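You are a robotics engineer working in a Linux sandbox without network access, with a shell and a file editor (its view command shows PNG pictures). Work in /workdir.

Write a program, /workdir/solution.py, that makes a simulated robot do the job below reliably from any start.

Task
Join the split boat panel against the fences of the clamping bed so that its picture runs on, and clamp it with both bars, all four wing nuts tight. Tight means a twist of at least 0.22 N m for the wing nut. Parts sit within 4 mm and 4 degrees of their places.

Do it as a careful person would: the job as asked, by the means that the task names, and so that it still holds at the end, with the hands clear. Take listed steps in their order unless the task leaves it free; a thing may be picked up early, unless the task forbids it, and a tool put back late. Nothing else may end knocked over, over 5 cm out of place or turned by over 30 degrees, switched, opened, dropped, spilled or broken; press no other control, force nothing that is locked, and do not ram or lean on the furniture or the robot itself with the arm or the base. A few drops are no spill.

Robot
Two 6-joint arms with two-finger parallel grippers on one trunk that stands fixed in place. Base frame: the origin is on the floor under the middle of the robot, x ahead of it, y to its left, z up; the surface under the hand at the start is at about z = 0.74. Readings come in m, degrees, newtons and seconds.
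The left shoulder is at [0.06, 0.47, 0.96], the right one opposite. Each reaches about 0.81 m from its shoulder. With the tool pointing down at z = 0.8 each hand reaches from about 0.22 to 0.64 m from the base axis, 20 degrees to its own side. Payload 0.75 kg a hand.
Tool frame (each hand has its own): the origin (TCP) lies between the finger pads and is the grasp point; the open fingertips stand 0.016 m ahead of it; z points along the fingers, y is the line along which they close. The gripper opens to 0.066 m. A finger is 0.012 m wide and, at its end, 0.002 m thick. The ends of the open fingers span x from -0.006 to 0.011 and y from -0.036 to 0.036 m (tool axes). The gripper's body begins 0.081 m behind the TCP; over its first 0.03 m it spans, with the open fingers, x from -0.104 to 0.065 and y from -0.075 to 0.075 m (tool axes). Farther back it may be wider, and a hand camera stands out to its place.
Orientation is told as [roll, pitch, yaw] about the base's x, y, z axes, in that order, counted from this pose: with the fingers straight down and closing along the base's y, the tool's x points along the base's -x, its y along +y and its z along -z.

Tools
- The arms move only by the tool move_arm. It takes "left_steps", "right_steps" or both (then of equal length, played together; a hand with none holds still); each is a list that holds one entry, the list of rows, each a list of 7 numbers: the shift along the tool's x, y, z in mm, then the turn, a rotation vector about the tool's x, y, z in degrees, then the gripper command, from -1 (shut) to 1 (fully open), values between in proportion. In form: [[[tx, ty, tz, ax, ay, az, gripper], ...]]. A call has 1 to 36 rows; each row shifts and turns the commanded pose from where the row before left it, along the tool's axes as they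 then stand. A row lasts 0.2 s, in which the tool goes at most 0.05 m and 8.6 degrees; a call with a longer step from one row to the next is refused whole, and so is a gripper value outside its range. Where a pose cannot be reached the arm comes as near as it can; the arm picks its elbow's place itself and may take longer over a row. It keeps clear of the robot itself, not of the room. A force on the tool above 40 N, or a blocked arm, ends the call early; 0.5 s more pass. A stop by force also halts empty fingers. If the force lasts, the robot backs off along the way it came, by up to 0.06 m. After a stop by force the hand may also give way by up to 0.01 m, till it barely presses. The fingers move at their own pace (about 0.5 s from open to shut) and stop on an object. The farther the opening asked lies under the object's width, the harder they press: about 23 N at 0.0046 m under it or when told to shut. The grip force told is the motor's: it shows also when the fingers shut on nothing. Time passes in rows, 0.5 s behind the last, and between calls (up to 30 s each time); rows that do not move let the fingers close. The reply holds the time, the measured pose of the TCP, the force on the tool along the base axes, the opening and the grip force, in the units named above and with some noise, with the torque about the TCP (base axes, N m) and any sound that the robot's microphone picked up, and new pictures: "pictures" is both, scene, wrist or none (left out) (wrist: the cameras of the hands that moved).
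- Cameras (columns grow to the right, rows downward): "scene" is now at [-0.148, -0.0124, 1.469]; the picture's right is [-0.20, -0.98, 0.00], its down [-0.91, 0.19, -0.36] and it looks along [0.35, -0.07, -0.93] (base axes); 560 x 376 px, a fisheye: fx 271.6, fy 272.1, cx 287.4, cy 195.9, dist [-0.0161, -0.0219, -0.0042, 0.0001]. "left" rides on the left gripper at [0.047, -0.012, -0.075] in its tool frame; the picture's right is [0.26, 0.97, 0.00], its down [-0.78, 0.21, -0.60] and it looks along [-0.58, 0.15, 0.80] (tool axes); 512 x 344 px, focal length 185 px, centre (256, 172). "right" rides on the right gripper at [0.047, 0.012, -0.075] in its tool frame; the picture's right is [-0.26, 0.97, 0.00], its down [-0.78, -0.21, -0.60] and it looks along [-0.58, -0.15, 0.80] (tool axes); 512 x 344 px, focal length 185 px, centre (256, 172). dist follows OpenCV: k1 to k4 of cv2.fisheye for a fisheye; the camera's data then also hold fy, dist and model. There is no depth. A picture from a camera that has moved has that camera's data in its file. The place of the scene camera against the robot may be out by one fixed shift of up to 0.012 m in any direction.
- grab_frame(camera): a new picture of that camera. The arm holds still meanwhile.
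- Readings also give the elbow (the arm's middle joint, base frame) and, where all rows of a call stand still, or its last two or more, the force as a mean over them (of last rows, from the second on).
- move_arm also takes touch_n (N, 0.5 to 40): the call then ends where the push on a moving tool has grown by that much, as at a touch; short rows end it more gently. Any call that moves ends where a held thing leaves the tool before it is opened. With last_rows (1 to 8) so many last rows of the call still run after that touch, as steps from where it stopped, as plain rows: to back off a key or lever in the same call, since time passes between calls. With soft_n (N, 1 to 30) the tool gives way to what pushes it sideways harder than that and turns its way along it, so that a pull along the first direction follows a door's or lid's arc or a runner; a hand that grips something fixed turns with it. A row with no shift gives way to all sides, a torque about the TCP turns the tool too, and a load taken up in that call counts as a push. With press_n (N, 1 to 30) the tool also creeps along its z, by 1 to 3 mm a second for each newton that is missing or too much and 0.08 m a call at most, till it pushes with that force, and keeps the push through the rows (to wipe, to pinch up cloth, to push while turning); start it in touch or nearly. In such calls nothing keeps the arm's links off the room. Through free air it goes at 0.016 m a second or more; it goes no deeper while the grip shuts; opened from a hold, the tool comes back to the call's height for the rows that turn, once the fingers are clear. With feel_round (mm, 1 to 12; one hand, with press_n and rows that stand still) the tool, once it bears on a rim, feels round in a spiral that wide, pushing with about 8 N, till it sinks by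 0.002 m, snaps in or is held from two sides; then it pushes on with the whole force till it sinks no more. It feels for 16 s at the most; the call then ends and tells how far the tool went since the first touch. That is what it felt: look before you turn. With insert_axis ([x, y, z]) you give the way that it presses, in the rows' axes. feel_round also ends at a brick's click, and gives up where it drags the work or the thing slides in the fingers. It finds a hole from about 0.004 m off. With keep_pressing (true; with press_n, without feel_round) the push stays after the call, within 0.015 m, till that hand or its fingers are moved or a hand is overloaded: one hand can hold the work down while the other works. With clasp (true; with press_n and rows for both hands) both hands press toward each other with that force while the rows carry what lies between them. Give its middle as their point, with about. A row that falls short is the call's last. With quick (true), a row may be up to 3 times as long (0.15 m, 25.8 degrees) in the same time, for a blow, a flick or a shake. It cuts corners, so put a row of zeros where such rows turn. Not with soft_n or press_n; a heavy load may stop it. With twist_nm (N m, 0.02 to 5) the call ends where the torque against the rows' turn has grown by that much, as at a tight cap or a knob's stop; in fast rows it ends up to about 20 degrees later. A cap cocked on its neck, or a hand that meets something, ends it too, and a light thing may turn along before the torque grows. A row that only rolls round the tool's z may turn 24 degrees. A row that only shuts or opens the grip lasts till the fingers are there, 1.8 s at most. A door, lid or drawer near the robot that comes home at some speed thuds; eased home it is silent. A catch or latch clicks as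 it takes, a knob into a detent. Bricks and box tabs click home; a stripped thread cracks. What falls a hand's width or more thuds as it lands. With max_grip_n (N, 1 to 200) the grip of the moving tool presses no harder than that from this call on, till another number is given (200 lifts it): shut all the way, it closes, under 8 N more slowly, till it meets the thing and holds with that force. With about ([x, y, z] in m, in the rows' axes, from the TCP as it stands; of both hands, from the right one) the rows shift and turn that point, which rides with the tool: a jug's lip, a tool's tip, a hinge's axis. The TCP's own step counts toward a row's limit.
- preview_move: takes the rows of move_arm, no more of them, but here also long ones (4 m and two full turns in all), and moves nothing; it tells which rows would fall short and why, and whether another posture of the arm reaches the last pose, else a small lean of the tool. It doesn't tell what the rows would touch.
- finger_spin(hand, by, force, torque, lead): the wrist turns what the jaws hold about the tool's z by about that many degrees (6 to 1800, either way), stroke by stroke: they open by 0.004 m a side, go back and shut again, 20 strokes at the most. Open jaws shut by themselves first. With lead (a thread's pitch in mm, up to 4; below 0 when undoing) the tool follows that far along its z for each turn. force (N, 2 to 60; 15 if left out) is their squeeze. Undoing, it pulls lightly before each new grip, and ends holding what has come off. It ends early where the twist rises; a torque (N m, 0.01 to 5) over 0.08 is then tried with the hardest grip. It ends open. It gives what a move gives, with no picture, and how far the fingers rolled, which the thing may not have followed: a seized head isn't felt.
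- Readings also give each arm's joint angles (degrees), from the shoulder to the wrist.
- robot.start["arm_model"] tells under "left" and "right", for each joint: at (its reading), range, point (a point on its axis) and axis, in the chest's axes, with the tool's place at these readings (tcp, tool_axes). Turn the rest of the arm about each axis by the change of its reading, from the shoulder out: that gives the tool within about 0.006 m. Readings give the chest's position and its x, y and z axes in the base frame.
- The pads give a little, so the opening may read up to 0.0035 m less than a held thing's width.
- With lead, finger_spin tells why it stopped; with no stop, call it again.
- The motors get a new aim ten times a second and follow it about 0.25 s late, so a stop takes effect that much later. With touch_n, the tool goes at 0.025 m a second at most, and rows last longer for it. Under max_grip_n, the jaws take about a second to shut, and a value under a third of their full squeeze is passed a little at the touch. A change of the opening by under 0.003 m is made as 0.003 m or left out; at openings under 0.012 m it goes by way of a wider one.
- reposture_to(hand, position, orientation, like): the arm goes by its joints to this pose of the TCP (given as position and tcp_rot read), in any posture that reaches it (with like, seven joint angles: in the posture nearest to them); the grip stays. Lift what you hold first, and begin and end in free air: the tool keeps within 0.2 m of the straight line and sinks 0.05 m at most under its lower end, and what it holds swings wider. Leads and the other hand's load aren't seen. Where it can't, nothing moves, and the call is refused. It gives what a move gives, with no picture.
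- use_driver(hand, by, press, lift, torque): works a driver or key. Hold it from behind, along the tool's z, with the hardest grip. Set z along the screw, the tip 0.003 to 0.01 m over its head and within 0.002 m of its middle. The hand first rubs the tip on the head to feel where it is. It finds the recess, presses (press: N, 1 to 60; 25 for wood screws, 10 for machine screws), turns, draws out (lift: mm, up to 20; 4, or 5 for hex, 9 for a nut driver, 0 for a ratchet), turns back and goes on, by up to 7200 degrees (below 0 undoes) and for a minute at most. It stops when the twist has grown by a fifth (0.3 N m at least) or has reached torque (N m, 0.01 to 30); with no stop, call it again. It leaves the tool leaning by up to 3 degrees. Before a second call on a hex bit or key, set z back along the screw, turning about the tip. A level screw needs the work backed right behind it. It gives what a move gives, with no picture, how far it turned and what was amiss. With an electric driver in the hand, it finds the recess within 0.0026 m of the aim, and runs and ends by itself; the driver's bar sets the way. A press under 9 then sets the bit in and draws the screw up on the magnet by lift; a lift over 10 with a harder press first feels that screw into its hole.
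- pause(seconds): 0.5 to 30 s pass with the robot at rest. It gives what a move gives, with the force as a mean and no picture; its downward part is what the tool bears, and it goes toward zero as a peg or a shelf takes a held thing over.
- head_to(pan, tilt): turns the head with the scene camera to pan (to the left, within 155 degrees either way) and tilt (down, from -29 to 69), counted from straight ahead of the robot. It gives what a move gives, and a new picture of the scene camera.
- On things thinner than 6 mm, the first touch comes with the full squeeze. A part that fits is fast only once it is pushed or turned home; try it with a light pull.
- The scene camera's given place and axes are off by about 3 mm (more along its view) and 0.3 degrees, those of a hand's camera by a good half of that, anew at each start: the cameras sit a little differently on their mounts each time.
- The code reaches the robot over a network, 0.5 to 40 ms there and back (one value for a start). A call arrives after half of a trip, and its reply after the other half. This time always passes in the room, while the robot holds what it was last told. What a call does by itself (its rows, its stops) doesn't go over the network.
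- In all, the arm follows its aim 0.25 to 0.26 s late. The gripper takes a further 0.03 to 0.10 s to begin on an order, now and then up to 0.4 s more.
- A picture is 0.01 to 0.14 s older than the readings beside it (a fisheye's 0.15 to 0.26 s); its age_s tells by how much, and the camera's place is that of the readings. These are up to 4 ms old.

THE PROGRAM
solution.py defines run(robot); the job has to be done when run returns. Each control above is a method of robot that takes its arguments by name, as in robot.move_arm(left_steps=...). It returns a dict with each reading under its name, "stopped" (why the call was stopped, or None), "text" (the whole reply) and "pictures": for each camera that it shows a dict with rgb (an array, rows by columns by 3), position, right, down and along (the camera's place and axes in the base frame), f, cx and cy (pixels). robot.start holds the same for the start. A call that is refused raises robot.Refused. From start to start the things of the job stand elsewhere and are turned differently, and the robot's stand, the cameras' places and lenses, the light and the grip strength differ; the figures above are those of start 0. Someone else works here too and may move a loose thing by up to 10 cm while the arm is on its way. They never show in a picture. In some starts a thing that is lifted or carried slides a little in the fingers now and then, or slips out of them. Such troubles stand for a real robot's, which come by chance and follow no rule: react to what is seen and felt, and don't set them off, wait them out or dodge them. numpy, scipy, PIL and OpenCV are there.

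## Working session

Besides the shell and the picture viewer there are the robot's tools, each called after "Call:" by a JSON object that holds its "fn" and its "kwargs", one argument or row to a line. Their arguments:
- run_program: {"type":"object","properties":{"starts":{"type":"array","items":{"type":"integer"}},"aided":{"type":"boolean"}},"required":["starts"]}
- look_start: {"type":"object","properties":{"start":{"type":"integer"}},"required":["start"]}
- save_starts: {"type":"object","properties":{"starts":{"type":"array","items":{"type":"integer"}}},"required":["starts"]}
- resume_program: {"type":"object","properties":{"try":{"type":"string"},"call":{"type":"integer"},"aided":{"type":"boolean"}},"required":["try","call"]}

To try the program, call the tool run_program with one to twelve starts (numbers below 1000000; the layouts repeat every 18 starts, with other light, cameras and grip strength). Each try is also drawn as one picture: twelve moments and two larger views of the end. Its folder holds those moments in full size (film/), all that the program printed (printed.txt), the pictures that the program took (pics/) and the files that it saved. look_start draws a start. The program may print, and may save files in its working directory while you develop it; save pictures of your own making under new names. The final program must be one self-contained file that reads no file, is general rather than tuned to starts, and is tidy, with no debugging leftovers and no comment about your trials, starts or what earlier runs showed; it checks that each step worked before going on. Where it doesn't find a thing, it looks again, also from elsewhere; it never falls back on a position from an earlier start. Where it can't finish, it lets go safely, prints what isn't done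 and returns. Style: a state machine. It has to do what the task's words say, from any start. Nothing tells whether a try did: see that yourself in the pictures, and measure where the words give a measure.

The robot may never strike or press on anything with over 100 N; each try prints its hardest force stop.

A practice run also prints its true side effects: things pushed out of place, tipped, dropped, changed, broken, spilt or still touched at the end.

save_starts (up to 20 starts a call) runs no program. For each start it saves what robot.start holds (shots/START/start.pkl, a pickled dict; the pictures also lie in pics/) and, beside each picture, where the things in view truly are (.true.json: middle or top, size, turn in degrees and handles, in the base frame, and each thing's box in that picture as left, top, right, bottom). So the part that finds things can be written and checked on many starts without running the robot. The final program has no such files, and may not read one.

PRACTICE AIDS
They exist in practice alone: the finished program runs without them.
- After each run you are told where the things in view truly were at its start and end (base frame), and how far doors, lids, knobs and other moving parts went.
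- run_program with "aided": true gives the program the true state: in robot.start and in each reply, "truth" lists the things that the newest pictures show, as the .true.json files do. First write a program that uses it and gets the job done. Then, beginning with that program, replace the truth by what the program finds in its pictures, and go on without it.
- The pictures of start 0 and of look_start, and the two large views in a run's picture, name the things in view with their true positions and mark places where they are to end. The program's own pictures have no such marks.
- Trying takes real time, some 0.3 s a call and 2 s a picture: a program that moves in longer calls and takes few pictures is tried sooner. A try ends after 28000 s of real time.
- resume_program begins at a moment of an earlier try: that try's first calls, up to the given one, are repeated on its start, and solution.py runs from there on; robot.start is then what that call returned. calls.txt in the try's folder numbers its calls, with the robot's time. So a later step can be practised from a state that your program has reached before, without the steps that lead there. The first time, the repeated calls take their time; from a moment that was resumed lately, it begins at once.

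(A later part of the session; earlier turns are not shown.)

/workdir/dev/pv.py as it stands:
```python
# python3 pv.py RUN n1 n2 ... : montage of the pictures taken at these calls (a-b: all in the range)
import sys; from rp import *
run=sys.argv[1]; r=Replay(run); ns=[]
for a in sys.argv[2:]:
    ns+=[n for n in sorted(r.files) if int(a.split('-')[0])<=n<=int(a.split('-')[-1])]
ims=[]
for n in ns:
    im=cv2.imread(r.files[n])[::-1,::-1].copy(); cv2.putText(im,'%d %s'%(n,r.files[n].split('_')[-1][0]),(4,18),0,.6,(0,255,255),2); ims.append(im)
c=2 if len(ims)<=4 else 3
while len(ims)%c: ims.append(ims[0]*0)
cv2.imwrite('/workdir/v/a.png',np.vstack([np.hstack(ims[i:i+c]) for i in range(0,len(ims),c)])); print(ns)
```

```bash
cd /workdir; cat src/55_keep.py src/34_find.py src/32_search.py
```

```text
# ------------------------------------------------------------------------ keeping track of things

SURVEY = np.array([(0, 60, 40), (-150, 170, 10), (0, 250, 10), (60, 400, 10), (-90, 400, 10)]) * MM


def canonical(model, pose):
    """Of a bar's or a nut's two like poses, the one with its y or z axis up."""
    if model is BAR and pose[2, 1] + pose[2, 2] < 0:
        return pose @ turn(0, np.pi)
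    return pose @ turn(2, np.pi) if model is NUT and pose[2, 1] < 0 else pose


def middle_of(thing):
    return carry(thing.pose, NUT_MIDDLE if thing.model is NUT else np.zeros(3))


def is_on_board(thing):
    return BOARD.gap(middle_of(thing) * (1, 1, 0)) <= 0


def seat_under(bar):
    """NEAR or FAR if a bar is on those studs; None for a loose one."""
    if bar.known and abs(bar.pose[0, 0]) < 0.03 and bar.pose[2, 3] < (STUD_TOP + 5) * MM:
        return next((x for x in (NEAR, FAR) if np.linalg.norm(bar.pose[:2, 3] / MM - (x, 0)) < 4), None)
    return None


class Lookout(Cell):
    """Finds the loose things and measures where they are."""

    def accept(self, thing, fits, least):
        """Take the best fit that is not some other thing.  A doubtful one is only noted as a place to look at."""
        taken = [middle_of(other) for other in self.things if other.known]
        for fit in sorted(fits, key=lambda fit: -fit.worth):
            find = Thing(thing.name, thing.model, canonical(thing.model, fit.pose))
            if fit.worth > least - 0.35 and all(np.linalg.norm(middle_of(find) - spot) > 16 * MM for spot in taken):
                thing.pose, thing.known = find.pose, fit.worth > least
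                return

    def identify(self, views, things):
        """Look for things anywhere in these pictures, the plain finds first."""
        for least, thing in itertools.product((0.62, 0.38), things):
            if not thing.known and thing.model is not NUT:
                faces = (0, 90) if thing.model is BAR else (0,)
                self.accept(thing, fit_long(views, thing.model, self.placed(), faces), least)
        nuts, fits = [thing for thing in things if thing.model is NUT and not thing.known], []
        for spot in nut_spots(views, self.placed())[:12] if nuts else ():
            fits += fit_nut(views, spot, self.placed())
            self.accept(nuts[0], fits, 1.0)
            if not (nuts := [nut for nut in nuts if not nut.known]):
                break

    def survey(self, things, views=(), offset=np.zeros(3)):
        """Look over the whole work place for things."""
        views = list(views)
        for arm, side in zip(self.arms, (1, -1)):
            self.call_on(arm)
            for point in SURVEY:
                views.append(self.look_at(arm, (point + offset) * (1, side, 1), 0.24, views[-1:], wary=True))
        self.identify(views, things)

    def inspect(self, thing, distance, count=2, wary=False):
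        """Look for a thing around its last place, from several sides."""
        point = middle_of(thing)
        point[2] = from_above(self.placed(thing), point)[0] + 10 * MM
        arm, views = self.call_on(self.nearest_arm(point)), []
        for _ in range(count):
            views.append(self.look_at(arm, point, distance, views, wary, thing.pose[:3, 0] * (thing.model is not NUT)))
        thing.known = False
        self.identify(views, [thing])
        thing.close = thing.known and not wary

    def search(self, thing):
        """Find a thing again: first around where it was last, then everywhere."""
        for offset in np.array([(0, 0, 0), (70, -90, 0), (-60, 70, 0)]) * MM:
            if thing.pose is not None:
                self.inspect(thing, 0.24, 3, wary=True)
            if not thing.known:
                self.survey([thing], offset=offset)
            if thing.known:
                return
        raise Trouble(f'the {thing.name} is not to be seen')

    def lose(self, thing):
        thing.known = False
        raise Trouble(f'the {thing.name} is not where it was')

    def track(self, thing, views, millimetres=(5, 5, 1.5), degrees=(2, 1, 3)):
        """Measure a thing that should lie near its known place, with doubts along its level axes; whether it does."""
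        level_axes = level(*thing.pose[:3, 3], heading(thing.pose[:3, 0]))
        prior = belief(millimetres, degrees, inverse(level_axes) @ thing.pose)
        scales = (3, 2, 1, 1) if max(millimetres) > 3 else (2, 1, 1)
        fit = fit_pose(views, thing.model, thing.pose, prior, self.placed(thing), scales)
        share = fit.share if seat_under(thing) else min(fit.share, fit.ends)
        if found := share > (0.5 if thing.model.shiny else 0.28) and fit.count > 15:
            thing.pose = fit.pose
        return found

    def check(self, things, millimetres, degrees):
        """Measure things that have been put on the bed, from other sides too if need be; those that don't show."""
        point = np.mean([thing.pose[:3, 3] for thing in things], 0)
        arm, views = min(self.arms, key=lambda arm: np.linalg.norm(arm.pose[:3, 3] - point)), []
        while things and len(views) < 3:
            views.append(self.register(arm, self.look_at(self.call_on(arm), point, 0.2, views)))
            for thing in things:
                thing.close = self.track(thing, views, millimetres, degrees)
            things = [thing for thing in things if not thing.close]
        return things

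    def register(self, arm, view):
        """Trim an arm's calibration, till it next travels, so that the bed is where a picture shows it."""
        about_eye = inverse(view.pose)
        prior = np.linalg.inv(sum(np.linalg.inv(part) for part in (belief(1.5, 0.1), belief(1, 0.4, about_eye))))
        fit = fit_pose([view], BENCH, ORIGIN, prior, self.placed()[1:])
        if fit.count > 25 and fit.share > 0.25:
            arm.base, view.pose = inverse(fit.pose) @ arm.base, inverse(fit.pose) @ view.pose
            self.base = blend(self.base, shift(*(arm.base @ inverse(self.base))[:2, 3]) @ self.base, 0.3)
        elif fit.count > 25 and BED.gap(arm.pose[:3, 3] * (1, 1, 0)) <= 0:
            raise Trouble('the bed is not where it should be')
        return view

    def follow_bench(self, motion):
        """Note that the work board has slid; what lies beside it on the table has stayed behind."""
        back = inverse(level(*motion[:2, 3], 0, heading(motion[:3, 0])))
        self.set_base(back @ self.base)
        self.table = back @ self.table
        for thing in self.things:
            if thing.pose is not None and not is_on_board(thing):
                thing.pose = back @ thing.pose

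    def check_bench(self):
        """See where the bench stands now.  If it is not near its place, the scene camera looks for it."""
        for _ in range(2):
            view = self.look_at(self.call_on(self.nearest_arm(np.zeros(3))), np.zeros(3), 0.25)
            fit = fit_pose([view], BENCH, ORIGIN, belief((20, 20, 1), (0.3, 0.3, 4)), self.placed()[1:], (7, 5, 3, 2, 1, 1))
            if fit.share > 0.35:
                return self.follow_bench(fit.pose)
            self.follow_bench(self.base @ self.find_bench())
        raise Trouble('the bed is not where it should be')

    def measure_grip(self, arm, helped=False):
        """See how the load sits between the fingers; the other hand's camera may help."""
        thing = arm.load
        views = [self.register(each, self.look(each)) for each in [arm] + [self.other(arm)] * helped]
        doubts = (4, 1, 4), (1.5, 8, 6 if thing.model is NUT else 1.5)
        fits, least = [], 0.42 if thing.model.shiny else 0.22
        for angle, along in ((0, 0), (15, 0), (-15, 0), (0, 12), (0, -12), (30, 0), (-30, 0)):
            grip = shift(*PAD + along * MM * X) @ turn(1, angle * DEG) @ shift(*-PAD) @ thing.grip
            fits.append(fit_pose(views, thing.model, arm.pose @ grip, belief(*doubts, shift(*-PAD) @ grip),
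                                 self.placed(thing), (4, 3, 2, 1, 1)))
            if min(fits[-1].share, fits[-1].ends) > least + 0.22:
                break
        best = max(fits, key=lambda fit: fit.share + fit.ends + 0.12 * (fit is fits[0]))
        if best.share < least:
            raise Trouble(f'the {thing.name} is not in the fingers as it should be')
        thing.grip = inverse(arm.pose) @ best.pose


SEARCHED = (0.33, 0.6)      # how far from the bed's middle things are looked for
SCATTER = np.r_[np.eye(3), -np.eye(3)] * 12 * MM


def brassiness(tones):
    """How much tones look like brass, from 0 to 1."""
    bright, red, yellow = np.moveaxis(tones, -1, 0)
    glare = np.maximum(bright - 4.9, 0)
    return np.clip((yellow + 0.1 * glare - 0.08) / 0.12, 0, 1) * np.clip((red + 0.5 * glare + 0.02) / 0.06, 0, 1)


def brass_before(tones, behind):
    """The brassiness in front of other colours.  On the panel's yellow sky only what is yellower counts."""
    ground = tone(behind)
    return brassiness(tones - ground * (0, 0, 0.9) * (brassiness(ground) > 0.3)[..., None])


class Patch:
    """A small window of a picture, square to the line of sight to a point: where it shows brass."""
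    CELL, HALF = 2 * MM, 18

    def __init__(self, view, point, others):
        self.eye = view.pose[:3, 3]
        sight = unit(point - self.eye)
        across = unit(np.cross(sight, view.pose[:3, 1]))
        self.axes = np.array([across, np.cross(sight, across)])
        self.grid = np.stack(np.meshgrid(*[np.arange(-self.HALF, self.HALF + 1)] * 2, indexing='ij'), -1)
        points = point + self.grid @ self.axes * self.CELL
        pixels = view.project(points)
        depth, behind, _ = cast(others, self.eye, unit(points - self.eye).reshape(-1, 3))
        hidden = depth < np.linalg.norm(point - self.eye) - 25 * MM
        self.shown = view.shows(pixels) & ~hidden.reshape(pixels.shape[:2])
        self.brass = brass_before(view.tones(pixels), behind.reshape(points.shape)) * self.shown
        self.point = point

    def blob(self):
        """Keep the blob nearest the middle; the point of the window at its centre."""
        count, labels = cv2.connectedComponents(cv2.dilate(np.uint8(self.brass > 0.5), np.ones((2, 2), np.uint8)))
        nearness = np.bincount(labels.ravel(), (self.brass * np.exp(-np.sum(self.grid ** 2, -1) / 100)).ravel())
        self.brass = self.brass * (labels == 1 + nearness[1:].argmax()) if count > 1 else self.brass
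        return self.point + np.tensordot(self.brass, self.grid) / (self.brass.sum() + 1e-6) @ self.axes * self.CELL

    def overlap(self, points):
        """For each cloud of points, the intersection over union of its outline with the brass."""
        size = 2 * self.HALF + 1
        cells = np.clip(np.round((points - self.point) @ self.axes.T / self.CELL).astype(int) + self.HALF, 0, size - 1)
        drawn = np.zeros((len(points), size, size), bool)
        drawn[np.arange(len(points))[:, None], cells[..., 0], cells[..., 1]] = True
        both = np.tensordot(drawn, self.brass)
        return both / (np.sum(drawn & self.shown, (1, 2)) + self.brass.sum() - both + 1e-6)


@functools.cache
def nut_attitudes():
    """Attitudes of a nut about its middle, spread evenly, and a cloud of points inside it in each."""
    grid = np.stack(np.meshgrid(*(np.arange(a, b, 1.4 * MM) for a, b in zip(NUT.low, NUT.high))), -1).reshape(-1, 3)
    gaps = NUT.gap(grid)
    cloud = grid[(gaps < -0.6 * MM) & (gaps > -2 * MM)] - NUT_MIDDLE
    poses = [turn(2, yaw) @ turn(0, tilt * DEG) @ turn(2, spin * DEG)
             for tilt in range(0, 181, 18) for spin in range(0, 180, 18)
             for yaw in np.linspace(0, 2 * np.pi, 1 + int(20 * np.sin(tilt * DEG)), endpoint=False)]
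    return np.array(poses), np.array([carry(pose, cloud) for pose in poses], np.float32)


def facing_views(views, points, most=3):
    """The nearest pictures that show most of these points, newest first among equals."""
    def shown(view):
        ahead = (points - view.pose[:3, 3]) @ view.pose[:3, 2] > 0.02
        return np.mean(view.shows(view.project(points)) & ahead)

    worth = [shown(view) ** 3 / np.linalg.norm(view.pose[:3, 3] - points.mean(0)) for view in views]
    return [views[k] for k in np.argsort(worth)[::-1][:most] if worth[k] > 0.4]


def from_above(placed, points):
    """The height and the colour of what lies topmost at each point; the table where nothing does."""
    depth, colours, _ = cast(placed, 50 * Z, unit(points.reshape(-1, 3) - 50 * Z))
    heights = 50 + unit(points.reshape(-1, 3) - 50 * Z)[:, 2] * depth
    return np.maximum(heights, -BOARD_DROP * MM).reshape(points.shape[:-1]), colours.reshape(points.shape)


def unrest(model, pose, others):
    """How far a thing at that pose would float in the air or stick in the others."""
    points = np.r_[model.skin, model.skin * 0.2 + (model.low + model.high) * 0.4]
    return abs(clearance(carry(pose, points), [*others, (TABLE, ORIGIN)]))


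def nut_spots(views, others):
    """Points at which the pictures show a blob of brass, the most likely first."""
    spots = []
    for view in views:
        chart, eye = Chart([view], shift(z=6 * MM), SEARCHED, 2.5 * MM), view.pose[:3, 3]
        brass = np.float32(brassiness(chart.tones) * (chart.best > 0))
        brass[brass > 0] = brass_before(chart.tones[brass > 0], cast(others, eye, unit(chart.points[brass > 0] - eye))[1])
        score = cv2.GaussianBlur(brass, (0, 0), 3.5) - cv2.blur(brass, (31, 31))
        peaks = (score == cv2.dilate(score, np.ones((13, 13), np.uint8))) & (score > 0.15)
        for point, worth in zip(chart.points[peaks], score[peaks] * chart.best[peaks]):
            depth = min(np.linalg.norm(point - eye), cast(others, eye, unit(point - eye)[None])[0][0] - 6 * MM)
            if SURROUNDS.gap(point + 20 * MM * Z) > -10 * MM:
                spots.append((worth, eye + unit(point - eye) * depth))
    found = []
    for _, point in sorted(spots, key=lambda spot: -spot[0]):
        if all(np.linalg.norm(point - other) > 25 * MM for other in found):
            found.append(point)
    return found


def fit_nut(views, point, others):
    """Fits of a nut that lies near a point, whatever its attitude."""
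    views = facing_views(views, point + SCATTER)
    if not views:
        return []
    for _ in range(2):
        patches = [Patch(view, point, others) for view in views]
        matrix = np.diag([0.01, 0.01, 0.05])
        target = matrix @ np.r_[point[:2], from_above(others, point)[0] + 10 * MM]
        for patch in patches:
            middle = patch.blob()
            across = patch.axes.T @ patch.axes * min(1, patch.brass.sum() / 60)
            matrix, target = matrix + across, target + across @ middle
        point = np.linalg.solve(matrix, target)
    attitudes, clouds = nut_attitudes()
    scores = np.mean([patch.overlap(clouds + np.float32(point)) for patch in patches], 0)
    fits = []
    while len(fits) < 5 and scores.max() > 0.25:
        k = scores.argmax()
        scores[np.sum(attitudes[:, :3, :3] * attitudes[k, :3, :3], (1, 2)) > 2.7] = 0
        fit = fit_pose(views, NUT, shift(*point) @ attitudes[k] @ shift(*-NUT_MIDDLE),
                       belief(4, 14), others, (1.4, 1, 1))
        cloud = carry(fit.pose, clouds[0] + NUT_MIDDLE)
        likeness = np.mean([patch.overlap(cloud[None]) for patch in patches])
        fit.worth = fit.share + likeness - unrest(NUT, fit.pose, others) / (30 * MM)
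        fits.append(fit)
    return fits


def rested(model, place, stance, others):
    """The poses in which a long thing would come to rest if it were let down at a level place."""
    corners = carry(stance, model.corners)
    spots = np.c_[every(*np.linspace(corners.min(0), corners.max(0), 9).T[:2]).T, np.zeros(81)]
    heights = from_above(others, carry(place, spots))[0]
    planes = [linprog((0, middle, 1), -(spots + Z), -heights, bounds=(None, None)).x for middle in (-6 * MM, 6 * MM)]
    return [place @ shift(z=height - place[2, 3]) @ turn(1, -np.arctan(along)) @ turn(0, np.arctan(across))
            @ shift(z=-corners[:, 2].min()) @ stance for along, across, height in np.unique(np.round(planes, 3), axis=0)]


def fit_long(views, model, others, faces):
    """Fits of a piece or a bar where it may lie, rolled about its length by one of these angles."""
    chart = Chart(views, shift(z=17 * MM), SEARCHED, 3 * MM)
    colours = BOARD_GREY, TABLE_WOOD, TABLE_GREEN, from_above(others, chart.points)[1]
    ground = np.min([chart.unlike(tone(np.float32(colour))) for colour in colours], 0).clip(0, 0.8)
    ground[SURROUNDS.gap(chart.points) < -20 * MM] = 0
    yaws = np.arange(0, 180 if model is BAR else 360, 6) * DEG
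    fits = []
    for stance in turn(0, np.array(faces) * DEG):
        for likeness, place in chart.match(model, stance, ground, yaws, 5):
            for guess in rested(model, place, stance, others) if likeness > -0.18 else ():
                near = facing_views(views, carry(guess, model.skin[::20]), 4)
                if near:
                    fit = fit_pose(near, model, guess, belief(8, (8, 3, 5)), others, (3, 2, 1, 1))
                    fit.worth = (fit.share + fit.ends) / 2 + likeness - unrest(model, fit.pose, others) / (30 * MM)
                    fits.append(fit)
    return fits
class Chart:
    """A level plane as pictures show it from above, in cells laid out along a frame's x and y."""

    def __init__(self, views, plane, reach, cell):
        self.plane, self.cell = plane, cell
        self.spots = np.stack(np.meshgrid(*(np.arange(-r, r, cell) for r in reach), [0], indexing='ij'), -1)[:, :, 0]
        self.points = carry(plane, self.spots)
        self.tones = np.zeros(self.points.shape, np.float32)
        self.best = np.zeros(self.points.shape[:2])
        for view in views:
            sight = self.points - view.pose[:3, 3]
            pixels = view.project(self.points)
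            worth = -sight[..., 2] / np.sum(sight ** 2, -1) * view.shows(pixels) * (sight @ view.pose[:3, 2] > 0.02)
            better = worth > self.best
            self.best[better] = worth[better]
            self.tones[better] = view.tones(pixels)[better]

    def unlike(self, tones):
        """How little each cell looks like a colour, from 0 to 1."""
        doubt = TONE_DOUBT + np.linalg.norm(tones[..., 1:], axis=-1, keepdims=True) * np.array([0, 0.12, 0.15])
        distance = np.sum(((self.tones - tones) / doubt) ** 2, -1)
        return (distance / (distance + 4)).astype(np.float32)

    def correlate(self, placed, reach, yaws):
        """Where the fine detail is most like that around the origin of placed models: (score, pose)."""
        def detail(tones):
            mixed = np.float32(tones * (1, 4, 2))
            return mixed - cv2.GaussianBlur(mixed, (0, 0), 6)

        spots, seen = Chart([], ORIGIN, reach, self.cell).spots, detail(self.tones)
        drawings = [cv2.GaussianBlur(from_above(placed, carry(turn(2, -yaw), spots))[1], (0, 0), 0.8) for yaw in yaws]
        scores = np.array([cv2.matchTemplate(seen, detail(tone(drawn)), cv2.TM_CCOEFF_NORMED) for drawn in drawings])
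        k, i, j = np.unravel_index(scores.argmax(), scores.shape)
        return scores.max(), self.plane @ level(*(self.spots[i, j] - spots[0, 0]), yaws[k])

    def match(self, model, stance, ground, yaws, count):
        """The best places of a model against the costs of what else may lie there: (score, pose)."""
        half = int(np.linalg.norm(carry(stance, model.corners)[:, :2], axis=1).max() / self.cell) + 1
        steps = np.arange(-half, half + 1) * self.cell
        below = np.stack(np.meshgrid(steps, steps, [-9.0], indexing='ij'), -1).reshape(-1, 3)
        _, colours, which = cast([(model, stance)], 9 * Z, unit(below))
        kinds, kind = np.unique(colours.round(), axis=0, return_inverse=True)
        kind = np.where(which < 0, -1, kind.ravel()).reshape(len(steps), -1)
        area = np.sum(kind >= 0)
        layers = [((kind == k).astype(np.float32) / area, np.where(self.best > 0, ground - self.unlike(tone(colour)), -0.4))
                  for k, colour in enumerate(kinds) if np.sum(kind == k) > 0.02 * area]
        scores = []
        for yaw in yaws:
            turning = cv2.getRotationMatrix2D((half, half), yaw / DEG, 1)
            scores.append(sum(cv2.filter2D(gain, -1, cv2.warpAffine(shape, turning, shape.shape))
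                              for shape, gain in layers))
        scores, found = np.array(scores), []
        for _ in range(count):
            k, i, j = np.unravel_index(scores.argmax(), scores.shape)
            found.append((scores[k, i, j], self.plane @ level(*self.spots[i, j], yaws[k])))
            near = np.linalg.norm(self.spots - self.spots[i, j], axis=-1) < 0.45 * half * self.cell
            scores[np.abs(wrap(yaws - yaws[k]))[:, None, None] < np.where(near, 40 * DEG, 0)] = -1
        return found
```

```bash
cd /workdir/dev; cat ../src/30_vision.py ../src/50_cell.py; cat dbg.py | head -60
```

```text
# -------------------------------------------------------------------------------------- vision

TONE_MIX = np.array([[1 / 3, 1.2, -1.66], [1 / 3, -1.2, 2.66], [1 / 3, 0, -1]], np.float32)
TONE_DOUBT = np.array([0.4, 0.09, 0.06], np.float32)


class View:
    """A picture with its camera's pose.  `free` marks the pixels that the fingers leave free."""

    def __init__(self, picture):
        self.rgb = np.asarray(picture['rgb'])
        self.pose = frame([picture['right'], picture['down'], picture['along']], picture['position'])
        self.focal = np.array([picture['f'], picture.get('fy', picture['f'])])
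        self.centre = np.array([picture['cx'], picture['cy']])
        self.fisheye = picture.get('dist')
        self.free = np.ones(self.rgb.shape[:2], bool)
        self.tint = np.zeros(3, np.float32)

    def pixels(self, local):
        """Where points given in the camera's frame show."""
        flat = local[..., :2] / np.maximum(local[..., 2:], 1e-3)
        if self.fisheye is not None:
            radius = np.linalg.norm(flat, axis=-1, keepdims=True) + 1e-9
            angle = np.arctan(radius)
            flat = flat / radius * angle * np.polyval(np.r_[np.flip(self.fisheye), 1], angle ** 2)
        return flat * self.focal + self.centre

    def project(self, points):
        return self.pixels(carry(inverse(self.pose), points))

    def rays(self, pixels):
        flat = (pixels.reshape(-1, 2) - self.centre) / self.focal
        return unit(np.c_[flat, np.ones(len(flat))]) @ self.pose[:3, :3].T

    def shows(self, pixels):
        height, width = self.free.shape
        column, row = np.moveaxis(np.clip(pixels, -1, width).astype(int), -1, 0)
        inside = (column > 0) & (column < width - 1) & (row > 0) & (row < height - 1)
        return inside & self.free[row * inside, column * inside]

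    def blurred(self, blur):
        return cv2.GaussianBlur(self.rgb.astype(np.float32), (0, 0), blur)

    def sample(self, pixels, blur):
        """The colours at a table of pixels."""
        where = np.clip(pixels - 0.5, -9, 999).astype(np.float32)
        return cv2.remap(self.blurred(blur), where[..., 0], where[..., 1], cv2.INTER_LINEAR)

    def tones(self, pixels, blur=0.6):
        """The tones at a table of pixels, without the picture's own light and colour cast."""
        return tone(self.sample(pixels, blur)) - self.tint


def tone(colours):
    """Brightness, redness and yellowness, on a scale on which light and colour cast only add.

    The yellowness is nil for grey and for plain wood, high for brass and low for the dark bars.
    """
    return np.log(colours + 14.0) @ TONE_MIX


def changes(colours, cues):
    """How the tones change along short lines of colours."""
    return np.diff(colours, axis=-2) / (colours.mean(-2, keepdims=True) + 14) @ TONE_MIX @ cues


@dataclass
class Edges:
    """Points on a model's edges, and the lines in one picture on which they were seen."""
    points: np.ndarray
    crosswise: np.ndarray
    pixels: np.ndarray
    normals: np.ndarray
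    quality: np.ndarray

    def misfit(self, view, relative):
        """Each point's distance in pixels from its line, and how that changes with the model's pose."""
        local = carry(relative, self.points)
        error = np.sum((view.pixels(local) - self.pixels) * self.normals, 1)
        pull = np.c_[self.normals, -np.sum(self.normals * local[:, :2], 1) / local[:, 2]]
        pull = pull * (view.focal[0] / local[:, 2:]) @ relative[:3, :3]
        return error, np.c_[pull, np.cross(self.points, pull)]


def find_edges(view, model, pose, others, scale, reach=6):
    """Look for a model's edges within reach * scale pixels of where they should show.

    The colours across each edge are worked out from the models and slid along the picture's.
    """
    origin = view.pose[:3, 3]
    points = carry(pose, model.points)
    sight = points - origin
    facing = np.einsum('nkj,nj->nk', model.faces, unit(sight) @ pose[:3, :3]) < 0
    pixels = view.project(points)
    along = view.project(points + model.tangents @ pose[:3, :3].T * model.steps[:, None]) - pixels
    wanted = facing.any(1) & ~(model.smooth & facing.all(1)) & (sight @ view.pose[:3, 2] > 0.02)
    wanted &= view.shows(pixels) & (model.ranks < np.linalg.norm(along, axis=1) / (2.5 * scale))
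    placed = [(model, pose), *others]
    kept = np.flatnonzero(wanted)
    kept = kept[cast(placed, origin, unit(sight[kept]))[0] > np.linalg.norm(sight[kept], axis=1) - 1.5 * MM]
    along = unit(along[kept])
    normals = along[:, ::-1] * (-1, 1)

    def across(count):
        steps = (np.arange(count) - (count - 1) / 2) * 0.5 * scale
        return pixels[kept, None] + steps[:, None] * normals[:, None]

    clear = view.shows(across(14)[:, [0, -1]]).all(1)
    kept, along, normals = kept[clear], along[clear], normals[clear]
    if not len(kept):
        return Edges(np.zeros((0, 3)), np.zeros(0, bool), np.zeros((0, 2)), np.zeros((0, 2)), np.zeros(0))
    drawn = cast(placed, origin, view.rays(across(20)))[1].reshape(len(kept), 20, 3)
    drawn = changes(cv2.GaussianBlur(drawn, (7, 1), 1.5)[:, 2:-2], model.cues)
    line = across(16 + 4 * reach)
    blur = 0.55 * scale
    seen = sum(view.sample(line + k * scale * along[:, None], blur) for k in (-1, 0, 1)) / 3
    seen = changes(np.lib.stride_tricks.sliding_window_view(seen, 16, axis=1).swapaxes(2, 3), model.cues)
    window = np.hanning(19)[2:-2]
    strength = np.einsum('nkc,nkc,k->cn', drawn, drawn, window)[..., None]
    match = np.einsum('nkc,nskc,k->cns', drawn, seen, window)
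    if model.shiny:
        match = np.hypot(match[0] / np.sqrt(strength[0] + 2e-4), match[2].clip(0) / np.sqrt(strength[2] + 2e-4))
    else:
        match = match.sum(0) / np.sqrt(strength.sum(0) + 1e-3)
    match /= np.sqrt(np.einsum('nskc,nskc,k->ns', seen, seen, window) + 1e-3)
    slides = np.arange(-2 * reach, 2 * reach + 1)
    best = np.clip((match - 0.15 * (slides / (2 * reach)) ** 2).argmax(1), 1, 4 * reach - 1)
    before, peak, after = (match[np.arange(len(kept)), best + k] for k in (-1, 0, 1))
    slide = slides[best] + np.clip(0.5 * (before - after) / np.minimum(before - 2 * peak + after, -1e-6), -1, 1)
    plain = strength.sum((0, 2)) > 2e-3
    columns = (model.points[kept], np.abs(model.tangents[kept, 0]) < 0.9,
               pixels[kept] + normals * (0.5 * scale * slide)[:, None], normals, np.clip((peak - 0.45) / 0.35, 0, 1))
    return Edges(*(column[plain] for column in columns))


@dataclass
class Fit:
    """A fitted pose, the share and number of edge points that bear it out, and its information."""
    pose: np.ndarray
    share: float
    count: float
    ends: float     # the share of those edges alone that run across the thing's length
    information: np.ndarray
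    worth: float = 0.0


def belief(millimetres, degrees, pose=ORIGIN):
    """The information in a guess, from its doubt along and about the axes of a frame in which it has that pose."""
    lever = np.cross(pose[:3, 3], pose[:3, :3].T).T
    motion = np.block([[pose[:3, :3], lever], [np.zeros((3, 3)), pose[:3, :3]]])
    weighted = motion / np.r_[np.ones(3) * millimetres * MM, np.ones(3) * degrees * DEG][:, None]
    return weighted.T @ weighted


def fit_pose(views, model, guess, prior, others=(), scales=(2, 1, 1)):
    """Fit a model's pose to pictures, from a guess and the belief in it."""
    pose = guess
    for number, scale in enumerate(scales):
        reach = 6 if number < len(scales) - 1 else 3
        found = [(view, find_edges(view, model, pose, others, scale, reach)) for view in views]
        quality = np.concatenate([edges.quality for _, edges in found])
        for tolerance in np.array([4, 3, 2, 1.5, 1, 0.7, 0.7]) * scale:
            parts = [edges.misfit(view, inverse(view.pose) @ pose) for view, edges in found]
            error, slope = (np.concatenate(part) for part in zip(*parts))
            weight = quality / (1 + (error / tolerance) ** 2) ** 2
            information = slope.T @ (slope * weight[:, None]) / (1.5 * scale) ** 2
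            pull = slope.T @ (error * weight) / (1.5 * scale) ** 2 + prior @ to_six(inverse(guess) @ pose)
            pose = pose @ to_pose(-np.linalg.solve(information + prior, pull))
    good = quality * (np.abs(error) < 1.2 * scales[-1])
    across = good[np.concatenate([edges.crosswise for _, edges in found])]
    return Fit(pose, good.sum() / max(len(good), 1), good.sum(), (across.sum() + 1) / (len(across) + 2), information)


# ----------------------------------------------------------------------------- moving and seeing

TABLE_HEIGHT = 0.74
LEVERS = np.array([3, 3, 2, 1.2, 1.2, 0.6])     # how much each joint moves the hand


@dataclass(eq=False)
class Thing:
    """A loose part."""
    name: str
    model: Model
    pose: np.ndarray = None     # where it was last seen or put
    known: bool = False         # it is believed to be there still
    close: bool = False         # that has been seen from close by
    grip: np.ndarray = None     # its pose in the tool's frame, while it is held
    troubles: int = 0           # how often a step with it has gone wrong
    pushes: int = 0             # how often a piece has been pushed since it was laid
    checks: int = 0             # how often it has been measured at its place
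    strokes: int = 0            # how often a nut has been given half a turn
    seatings: int = 0           # how often a nut has been turned till it was tight
    tight: bool = False


class Cell:
    """The two arms and what is known of the bench: moves that keep clear, looks and calibration."""

    def __init__(self, robot, things):
        self.robot = robot
        self.arms = [Arm(robot, 'left'), Arm(robot, 'right')]
        self.things, self.table = things, ORIGIN
        self.set_base(shift(-0.6, 0, -TABLE_HEIGHT - BOARD_DROP * MM))

    def set_base(self, pose):
        self.base = pose
        for arm in self.arms:
            arm.base = pose

    @property
    def bed_distance(self):
        """How far ahead of the robot the bed stands."""
        return inverse(self.base)[0, 3]

    def other(self, arm):
        return self.arms[arm is self.arms[0]]

    def nearest_arm(self, point):
        return min(self.arms, key=lambda arm: np.linalg.norm(arm.shoulder - point))

    def placed(self, *but):
        """The bench and the things whose places are known, as (model, pose)."""
        for arm in self.arms:
            if arm.load:
                arm.load.pose = arm.pose @ arm.load.grip
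        return [(BENCH, ORIGIN)] + [(thing.model, thing.pose) for thing in self.things
                                    if thing.known and thing not in but]

    def scenery(self, *but):
        """What is placed, the table with what stands on it, and the robot's own body."""
        return self.placed(*but) + [(SURROUNDS, self.table), (BODY, self.base)]

    def obstacles(self, arm):
        other = self.other(arm)
        return self.scenery(arm.load) + other.parts(other.q)

    def route(self, arm, goal):
        """A clear way to joint angles, as a list of joint angles; None if none is found."""
        obstacles, load = self.obstacles(arm), arm.load and (arm.load.model, arm.load.grip)

        def rise(q):
            way, room = [q], arm.room(q, obstacles, load=load)
            while room < 24 * MM and len(way) < 7:
                higher = arm.joints(shift(z=10 * MM) @ arm.tool(way[-1]), 0.0)
                if higher is None or (more := arm.room(higher, obstacles, load=load)) < room - 1 * MM:
                    break
                way, room = [*way, higher], more
            return way, (arm.tool(way[-1]), room)

        def clear(a, b, enough):
            for q in np.linspace(a, b, 2 + int(np.abs((b - a) * LEVERS).max() / (5 * DEG))):
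                needed = min(room - 2 * MM + 0.15 * apart(arm.tool(q), end)[0] for end, room in ends)
                if arm.room(q, obstacles, load=load) < min(needed, enough):
                    return False
            return True

        def raised(q, angle):
            return np.minimum(q + np.array([0, -1, 0.3, 0, 0.4, 0]) * angle * DEG, arm.linkage.high - 2 * DEG)

        (up, down), ends = zip(rise(arm.q), rise(goal))
        lifts = (0, 0), (8, 8), (16, 16), (25, 25), (0, 16), (16, 0), (40, 40)
        for enough, (first, second) in itertools.product((20 * MM, 9 * MM), lifts):
            way = [up[-1], raised(up[-1], first), raised(down[-1], second), down[-1]]
            if all(clear(a, b, enough) for a, b in zip(way, way[1:])):
                return up[1:] + way[1:3] + down[::-1]
        return None

    def travel(self, arm, goal, rest=1):
        arm.base = self.base
        way = None if goal is None else self.route(arm, goal)
        if way is None:
            raise Trouble(f'no clear way for the {arm.side} arm')
        if arm.play(way, rest=rest)['stopped'] or apart(arm.pose, arm.tool(goal))[0] > 30 * MM:
            raise Trouble(f'the {arm.side} arm was held up on its way')

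    def park(self, arm):
        goal = arm.linkage.backward(aim(arm.linkage.shoulder + (0.3, 0, 0.05), 0, 0))
        if np.abs(goal - arm.q)[:5].max() > 5 * DEG:
            self.travel(arm, np.r_[goal[:5], np.clip(arm.q[5], -2, 2)])

    def call_on(self, arm):
        """Make room for an arm."""
        self.park(self.other(arm))
        return arm

    def viewpoints(self, arm, point, distances, leans=(0, 15, 30, 45, 60), row=70):
        """Joint angles from which the hand camera sees a point over the fingertips."""
        ray = unit(arm.camera[:3, :3] @ (0, (row - 172) / 185, 1))
        outward = heading(point - arm.shoulder)
        found = []
        for distance, lean, roll in itertools.product(distances, leans, range(-180, 180, 30)):
            for azimuth in (0, -50, 50) if lean else (0,):
                pose = aim(point, outward + azimuth * DEG, lean * DEG, (roll + azimuth) * DEG)
                found.append(arm.joints(pose @ shift(*(-ray * distance - arm.camera[:3, 3])), 6 * DEG))
        return [q for q in found if q is not None]

    def look_at(self, arm, point, distance, unlike=(), wary=False, span=np.zeros(3)):
        """A picture of a point from well above, and from another side than in the views `unlike`.

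        The direction `span` is to run across the picture, which is wider than high.
        """
        def cost(q):
            eye = arm.eye(arm.tool(q))
            way = unit(eye[:3, 3] - point)
            alike = max((way @ unit(view.pose[:3, 3] - point) for view in unlike), default=0)
            travel = np.abs((q - arm.q) * LEVERS).max()
            return 3 * (1 - way[2]) + 15 * max(alike - 0.85, 0) + 0.25 * travel - (eye[:3, 0] @ span) ** 2

        obstacles = self.obstacles(arm) + [(UNSEEN, ORIGIN)] * wary
        for farther in (1, 1.4, 2):
            for q in sorted(self.viewpoints(arm, point, [distance * farther]), key=cost):
                if arm.room(q, obstacles, FULL_OPENING) > 20 * MM and self.route(arm, q):
                    self.travel(arm, q, rest=2)
                    if arm.opening < FULL_OPENING:
                        arm.grip(FULL_OPENING)
                    return self.look(arm)
        raise Trouble(f'the {arm.side} camera has no place to look from')

    def look(self, arm):
        """A picture, with its light and colour cast judged from the bench."""
        other = self.other(arm)
        view = arm.look(other.parts(other.q))
        pixels = np.stack(np.meshgrid(np.arange(4, 512, 8.0), np.arange(4, 344, 8.0)), -1)
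        _, colours, which = cast(self.placed(), view.pose[:3, 3], view.rays(pixels))
        bare = (which == 0) & view.shows(pixels).ravel()
        if bare.sum() > 60:
            arm.tint = np.median(tone(view.sample(pixels, 2.0)).reshape(-1, 3)[bare] - tone(colours[bare]), 0)
        view.tint = arm.tint
        return view

    def find_bench(self):
        """The bench's rough pose in the robot's frame, from the scene camera."""
        for arm in self.arms:
            self.park(arm)
        for pan, tilt in ((0, 45), (25, 55), (-25, 35)):
            view = View(self.robot.head_to(pan=pan, tilt=tilt)['pictures']['scene'])
            chart = Chart([view], shift(0.55, 0, TABLE_HEIGHT + 30 * MM), (0.4, 0.6), 5 * MM)
            score, pose = chart.correlate(self.placed(), (0.14, 0.17), np.arange(-30, 31, 3) * DEG)
            if score > 0.36:
                return pose @ shift(z=-18 * MM)
        raise Trouble('the clamping bed is not to be seen')

    def calibrate(self, count=9):
        """Find the bench's place and the errors of the arms' readings from pictures, and return these."""
        sightings = []
        for arm in self.arms:
            self.call_on(arm)
            obstacles = self.obstacles(arm) + [(UNSEEN, ORIGIN)]
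            free = np.array([q for q in self.viewpoints(arm, np.zeros(3), (0.25, 0.33))
                             if unit(arm.eye(arm.tool(q))[:3, 3])[2] > 0.68 and arm.room(q, obstacles) > 28 * MM])
            chosen = [min(free, key=lambda q: arm.eye(arm.tool(q))[2, 2])]
            while len(chosen) < count:
                spread = np.linalg.norm((free[:, None] - chosen) * LEVERS, axis=2).min(1)
                chosen.append(free[spread.argmax()])
            for q in chosen[:1] + sorted(chosen[1:], key=lambda q: q[5]):
                self.travel(arm, q, rest=2)
                view = self.look(arm)
                fit = fit_pose([view], BENCH, ORIGIN, belief(30, 5), scales=(7, 5, 3, 2, 1, 1))
                if fit.share > 0.35:
                    sightings.append((arm, view, inverse(view.pose) @ fit.pose, fit.information))
                    self.adjust(sightings)
            if sum(seen_by is arm for seen_by, *_ in sightings) < count / 2:
                raise Trouble(f'the {arm.side} camera does not make out the bed')
        for arm, view, *_ in sightings:
            view.pose = self.base @ arm.camera_pose(view, arm.offsets, arm.mount)
        return [view for _, view, *_ in sightings]

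    def adjust(self, sightings):
        """The least-squares calibration."""
        floor = np.diag(np.r_[[0.2 * MM] * 3, [0.04 * DEG] * 3] ** 2)
        weights = [np.linalg.inv(np.linalg.cholesky(np.linalg.inv(information + np.eye(6)) + floor))
                   for *_, information in sightings]
        doubt = np.r_[OFFSET_DOUBT, MOUNT_DOUBT, OFFSET_DOUBT, MOUNT_DOUBT, 0.03, 0.03, 0.005, 0.008, 0.008, 0.1]
        known = np.r_[np.ravel([(arm.offsets, arm.mount) for arm in self.arms]), to_six(inverse(self.base))]
        prior = np.r_[np.zeros(24), known[24:26], TABLE_HEIGHT + BOARD_DROP * MM, 0, 0, known[29]]

        def misfits(values):
            values = prior + values * doubt
            errors = []
            for (arm, view, seen, _), weight in zip(sightings, weights):
                offsets, mount = values[:24].reshape(2, 2, 6)[self.arms.index(arm)]
                expected = inverse(arm.camera_pose(view, offsets, mount)) @ to_pose(values[24:])
                errors.append(weight @ to_six(inverse(seen) @ expected))
            return np.array(errors)

        def robust(values):
            errors = misfits(values)
            return np.r_[(errors / (1 + np.mean(errors ** 2, 1, keepdims=True) / 4) ** 0.25).ravel(), values]

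        best = least_squares(robust, (known - prior) / doubt, method='lm', ftol=1e-4).x
        values = prior + best * doubt
        for arm, (offsets, mount) in zip(self.arms, values[:24].reshape(2, 2, 6)):
            arm.offsets, arm.mount = offsets, mount
        self.set_base(inverse(to_pose(values[24:])))


from sol import *
import sol, pickle, sys, glob, time
from mont import mont
np.set_printoptions(suppress=True,linewidth=200,precision=2)
def draw(view,placed,s=2,others=(),scale=1,box=None):
    im=cv2.resize(view.rgb[...,::-1],None,fx=s,fy=s,interpolation=cv2.INTER_CUBIC)
    for k,(m,p) in enumerate(placed):
        e=find_edges(view,m,p,[*placed[:k],*placed[k+1:],*others],scale,3); uv=view.project(carry(p,e.points))
        good=(e.quality>0.3)&(np.linalg.norm(uv-e.pixels,axis=1)<1.2*scale)
        for a,g in zip(uv,good): cv2.circle(im,tuple((a*s*8-4).astype(int)),7,(0,255,0) if g else (255,0,255),-1,cv2.LINE_AA,3)
    if box is not None:
        c,r=box; x0=int(max(0,c[0]-r)*s); y0=int(max(0,c[1]-r)*s); im=im[y0:y0+int(2*r*s),x0:x0+int(2*r*s)]
    return im
def render(view,placed):
    h,w=view.free.shape; px=np.stack(np.meshgrid(np.arange(w)+.5,np.arange(h)+.5),-1)
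    d,c,k=cast(placed,view.pose[:3,3],view.rays(px)); return d.reshape(h,w),c.reshape(h,w,3),k.reshape(h,w)
def sfm_views(run):
    import t4
    V,_=t4.views(run); out=[]
    for v in V:
        w=View(dict(rgb=v['rgb'],right=v['R'][:,0],down=v['R'][:,1],along=v['R'][:,2],position=v['c'],f=v['f'],cx=v['cx'],cy=v['cy']))
        w.free=~v['mask']; w.read=w.pose.copy(); w.true=frame(v['RR'].T,v['C']); w.side=v['h']; w.st=v['st']; out.append(w)
    return out
```

```bash
cd /workdir/dev; python3 pv.py 048_start96 382-386 462-476
```

```text
[384, 386, 464, 466, 469, 471, 473, 476]
```

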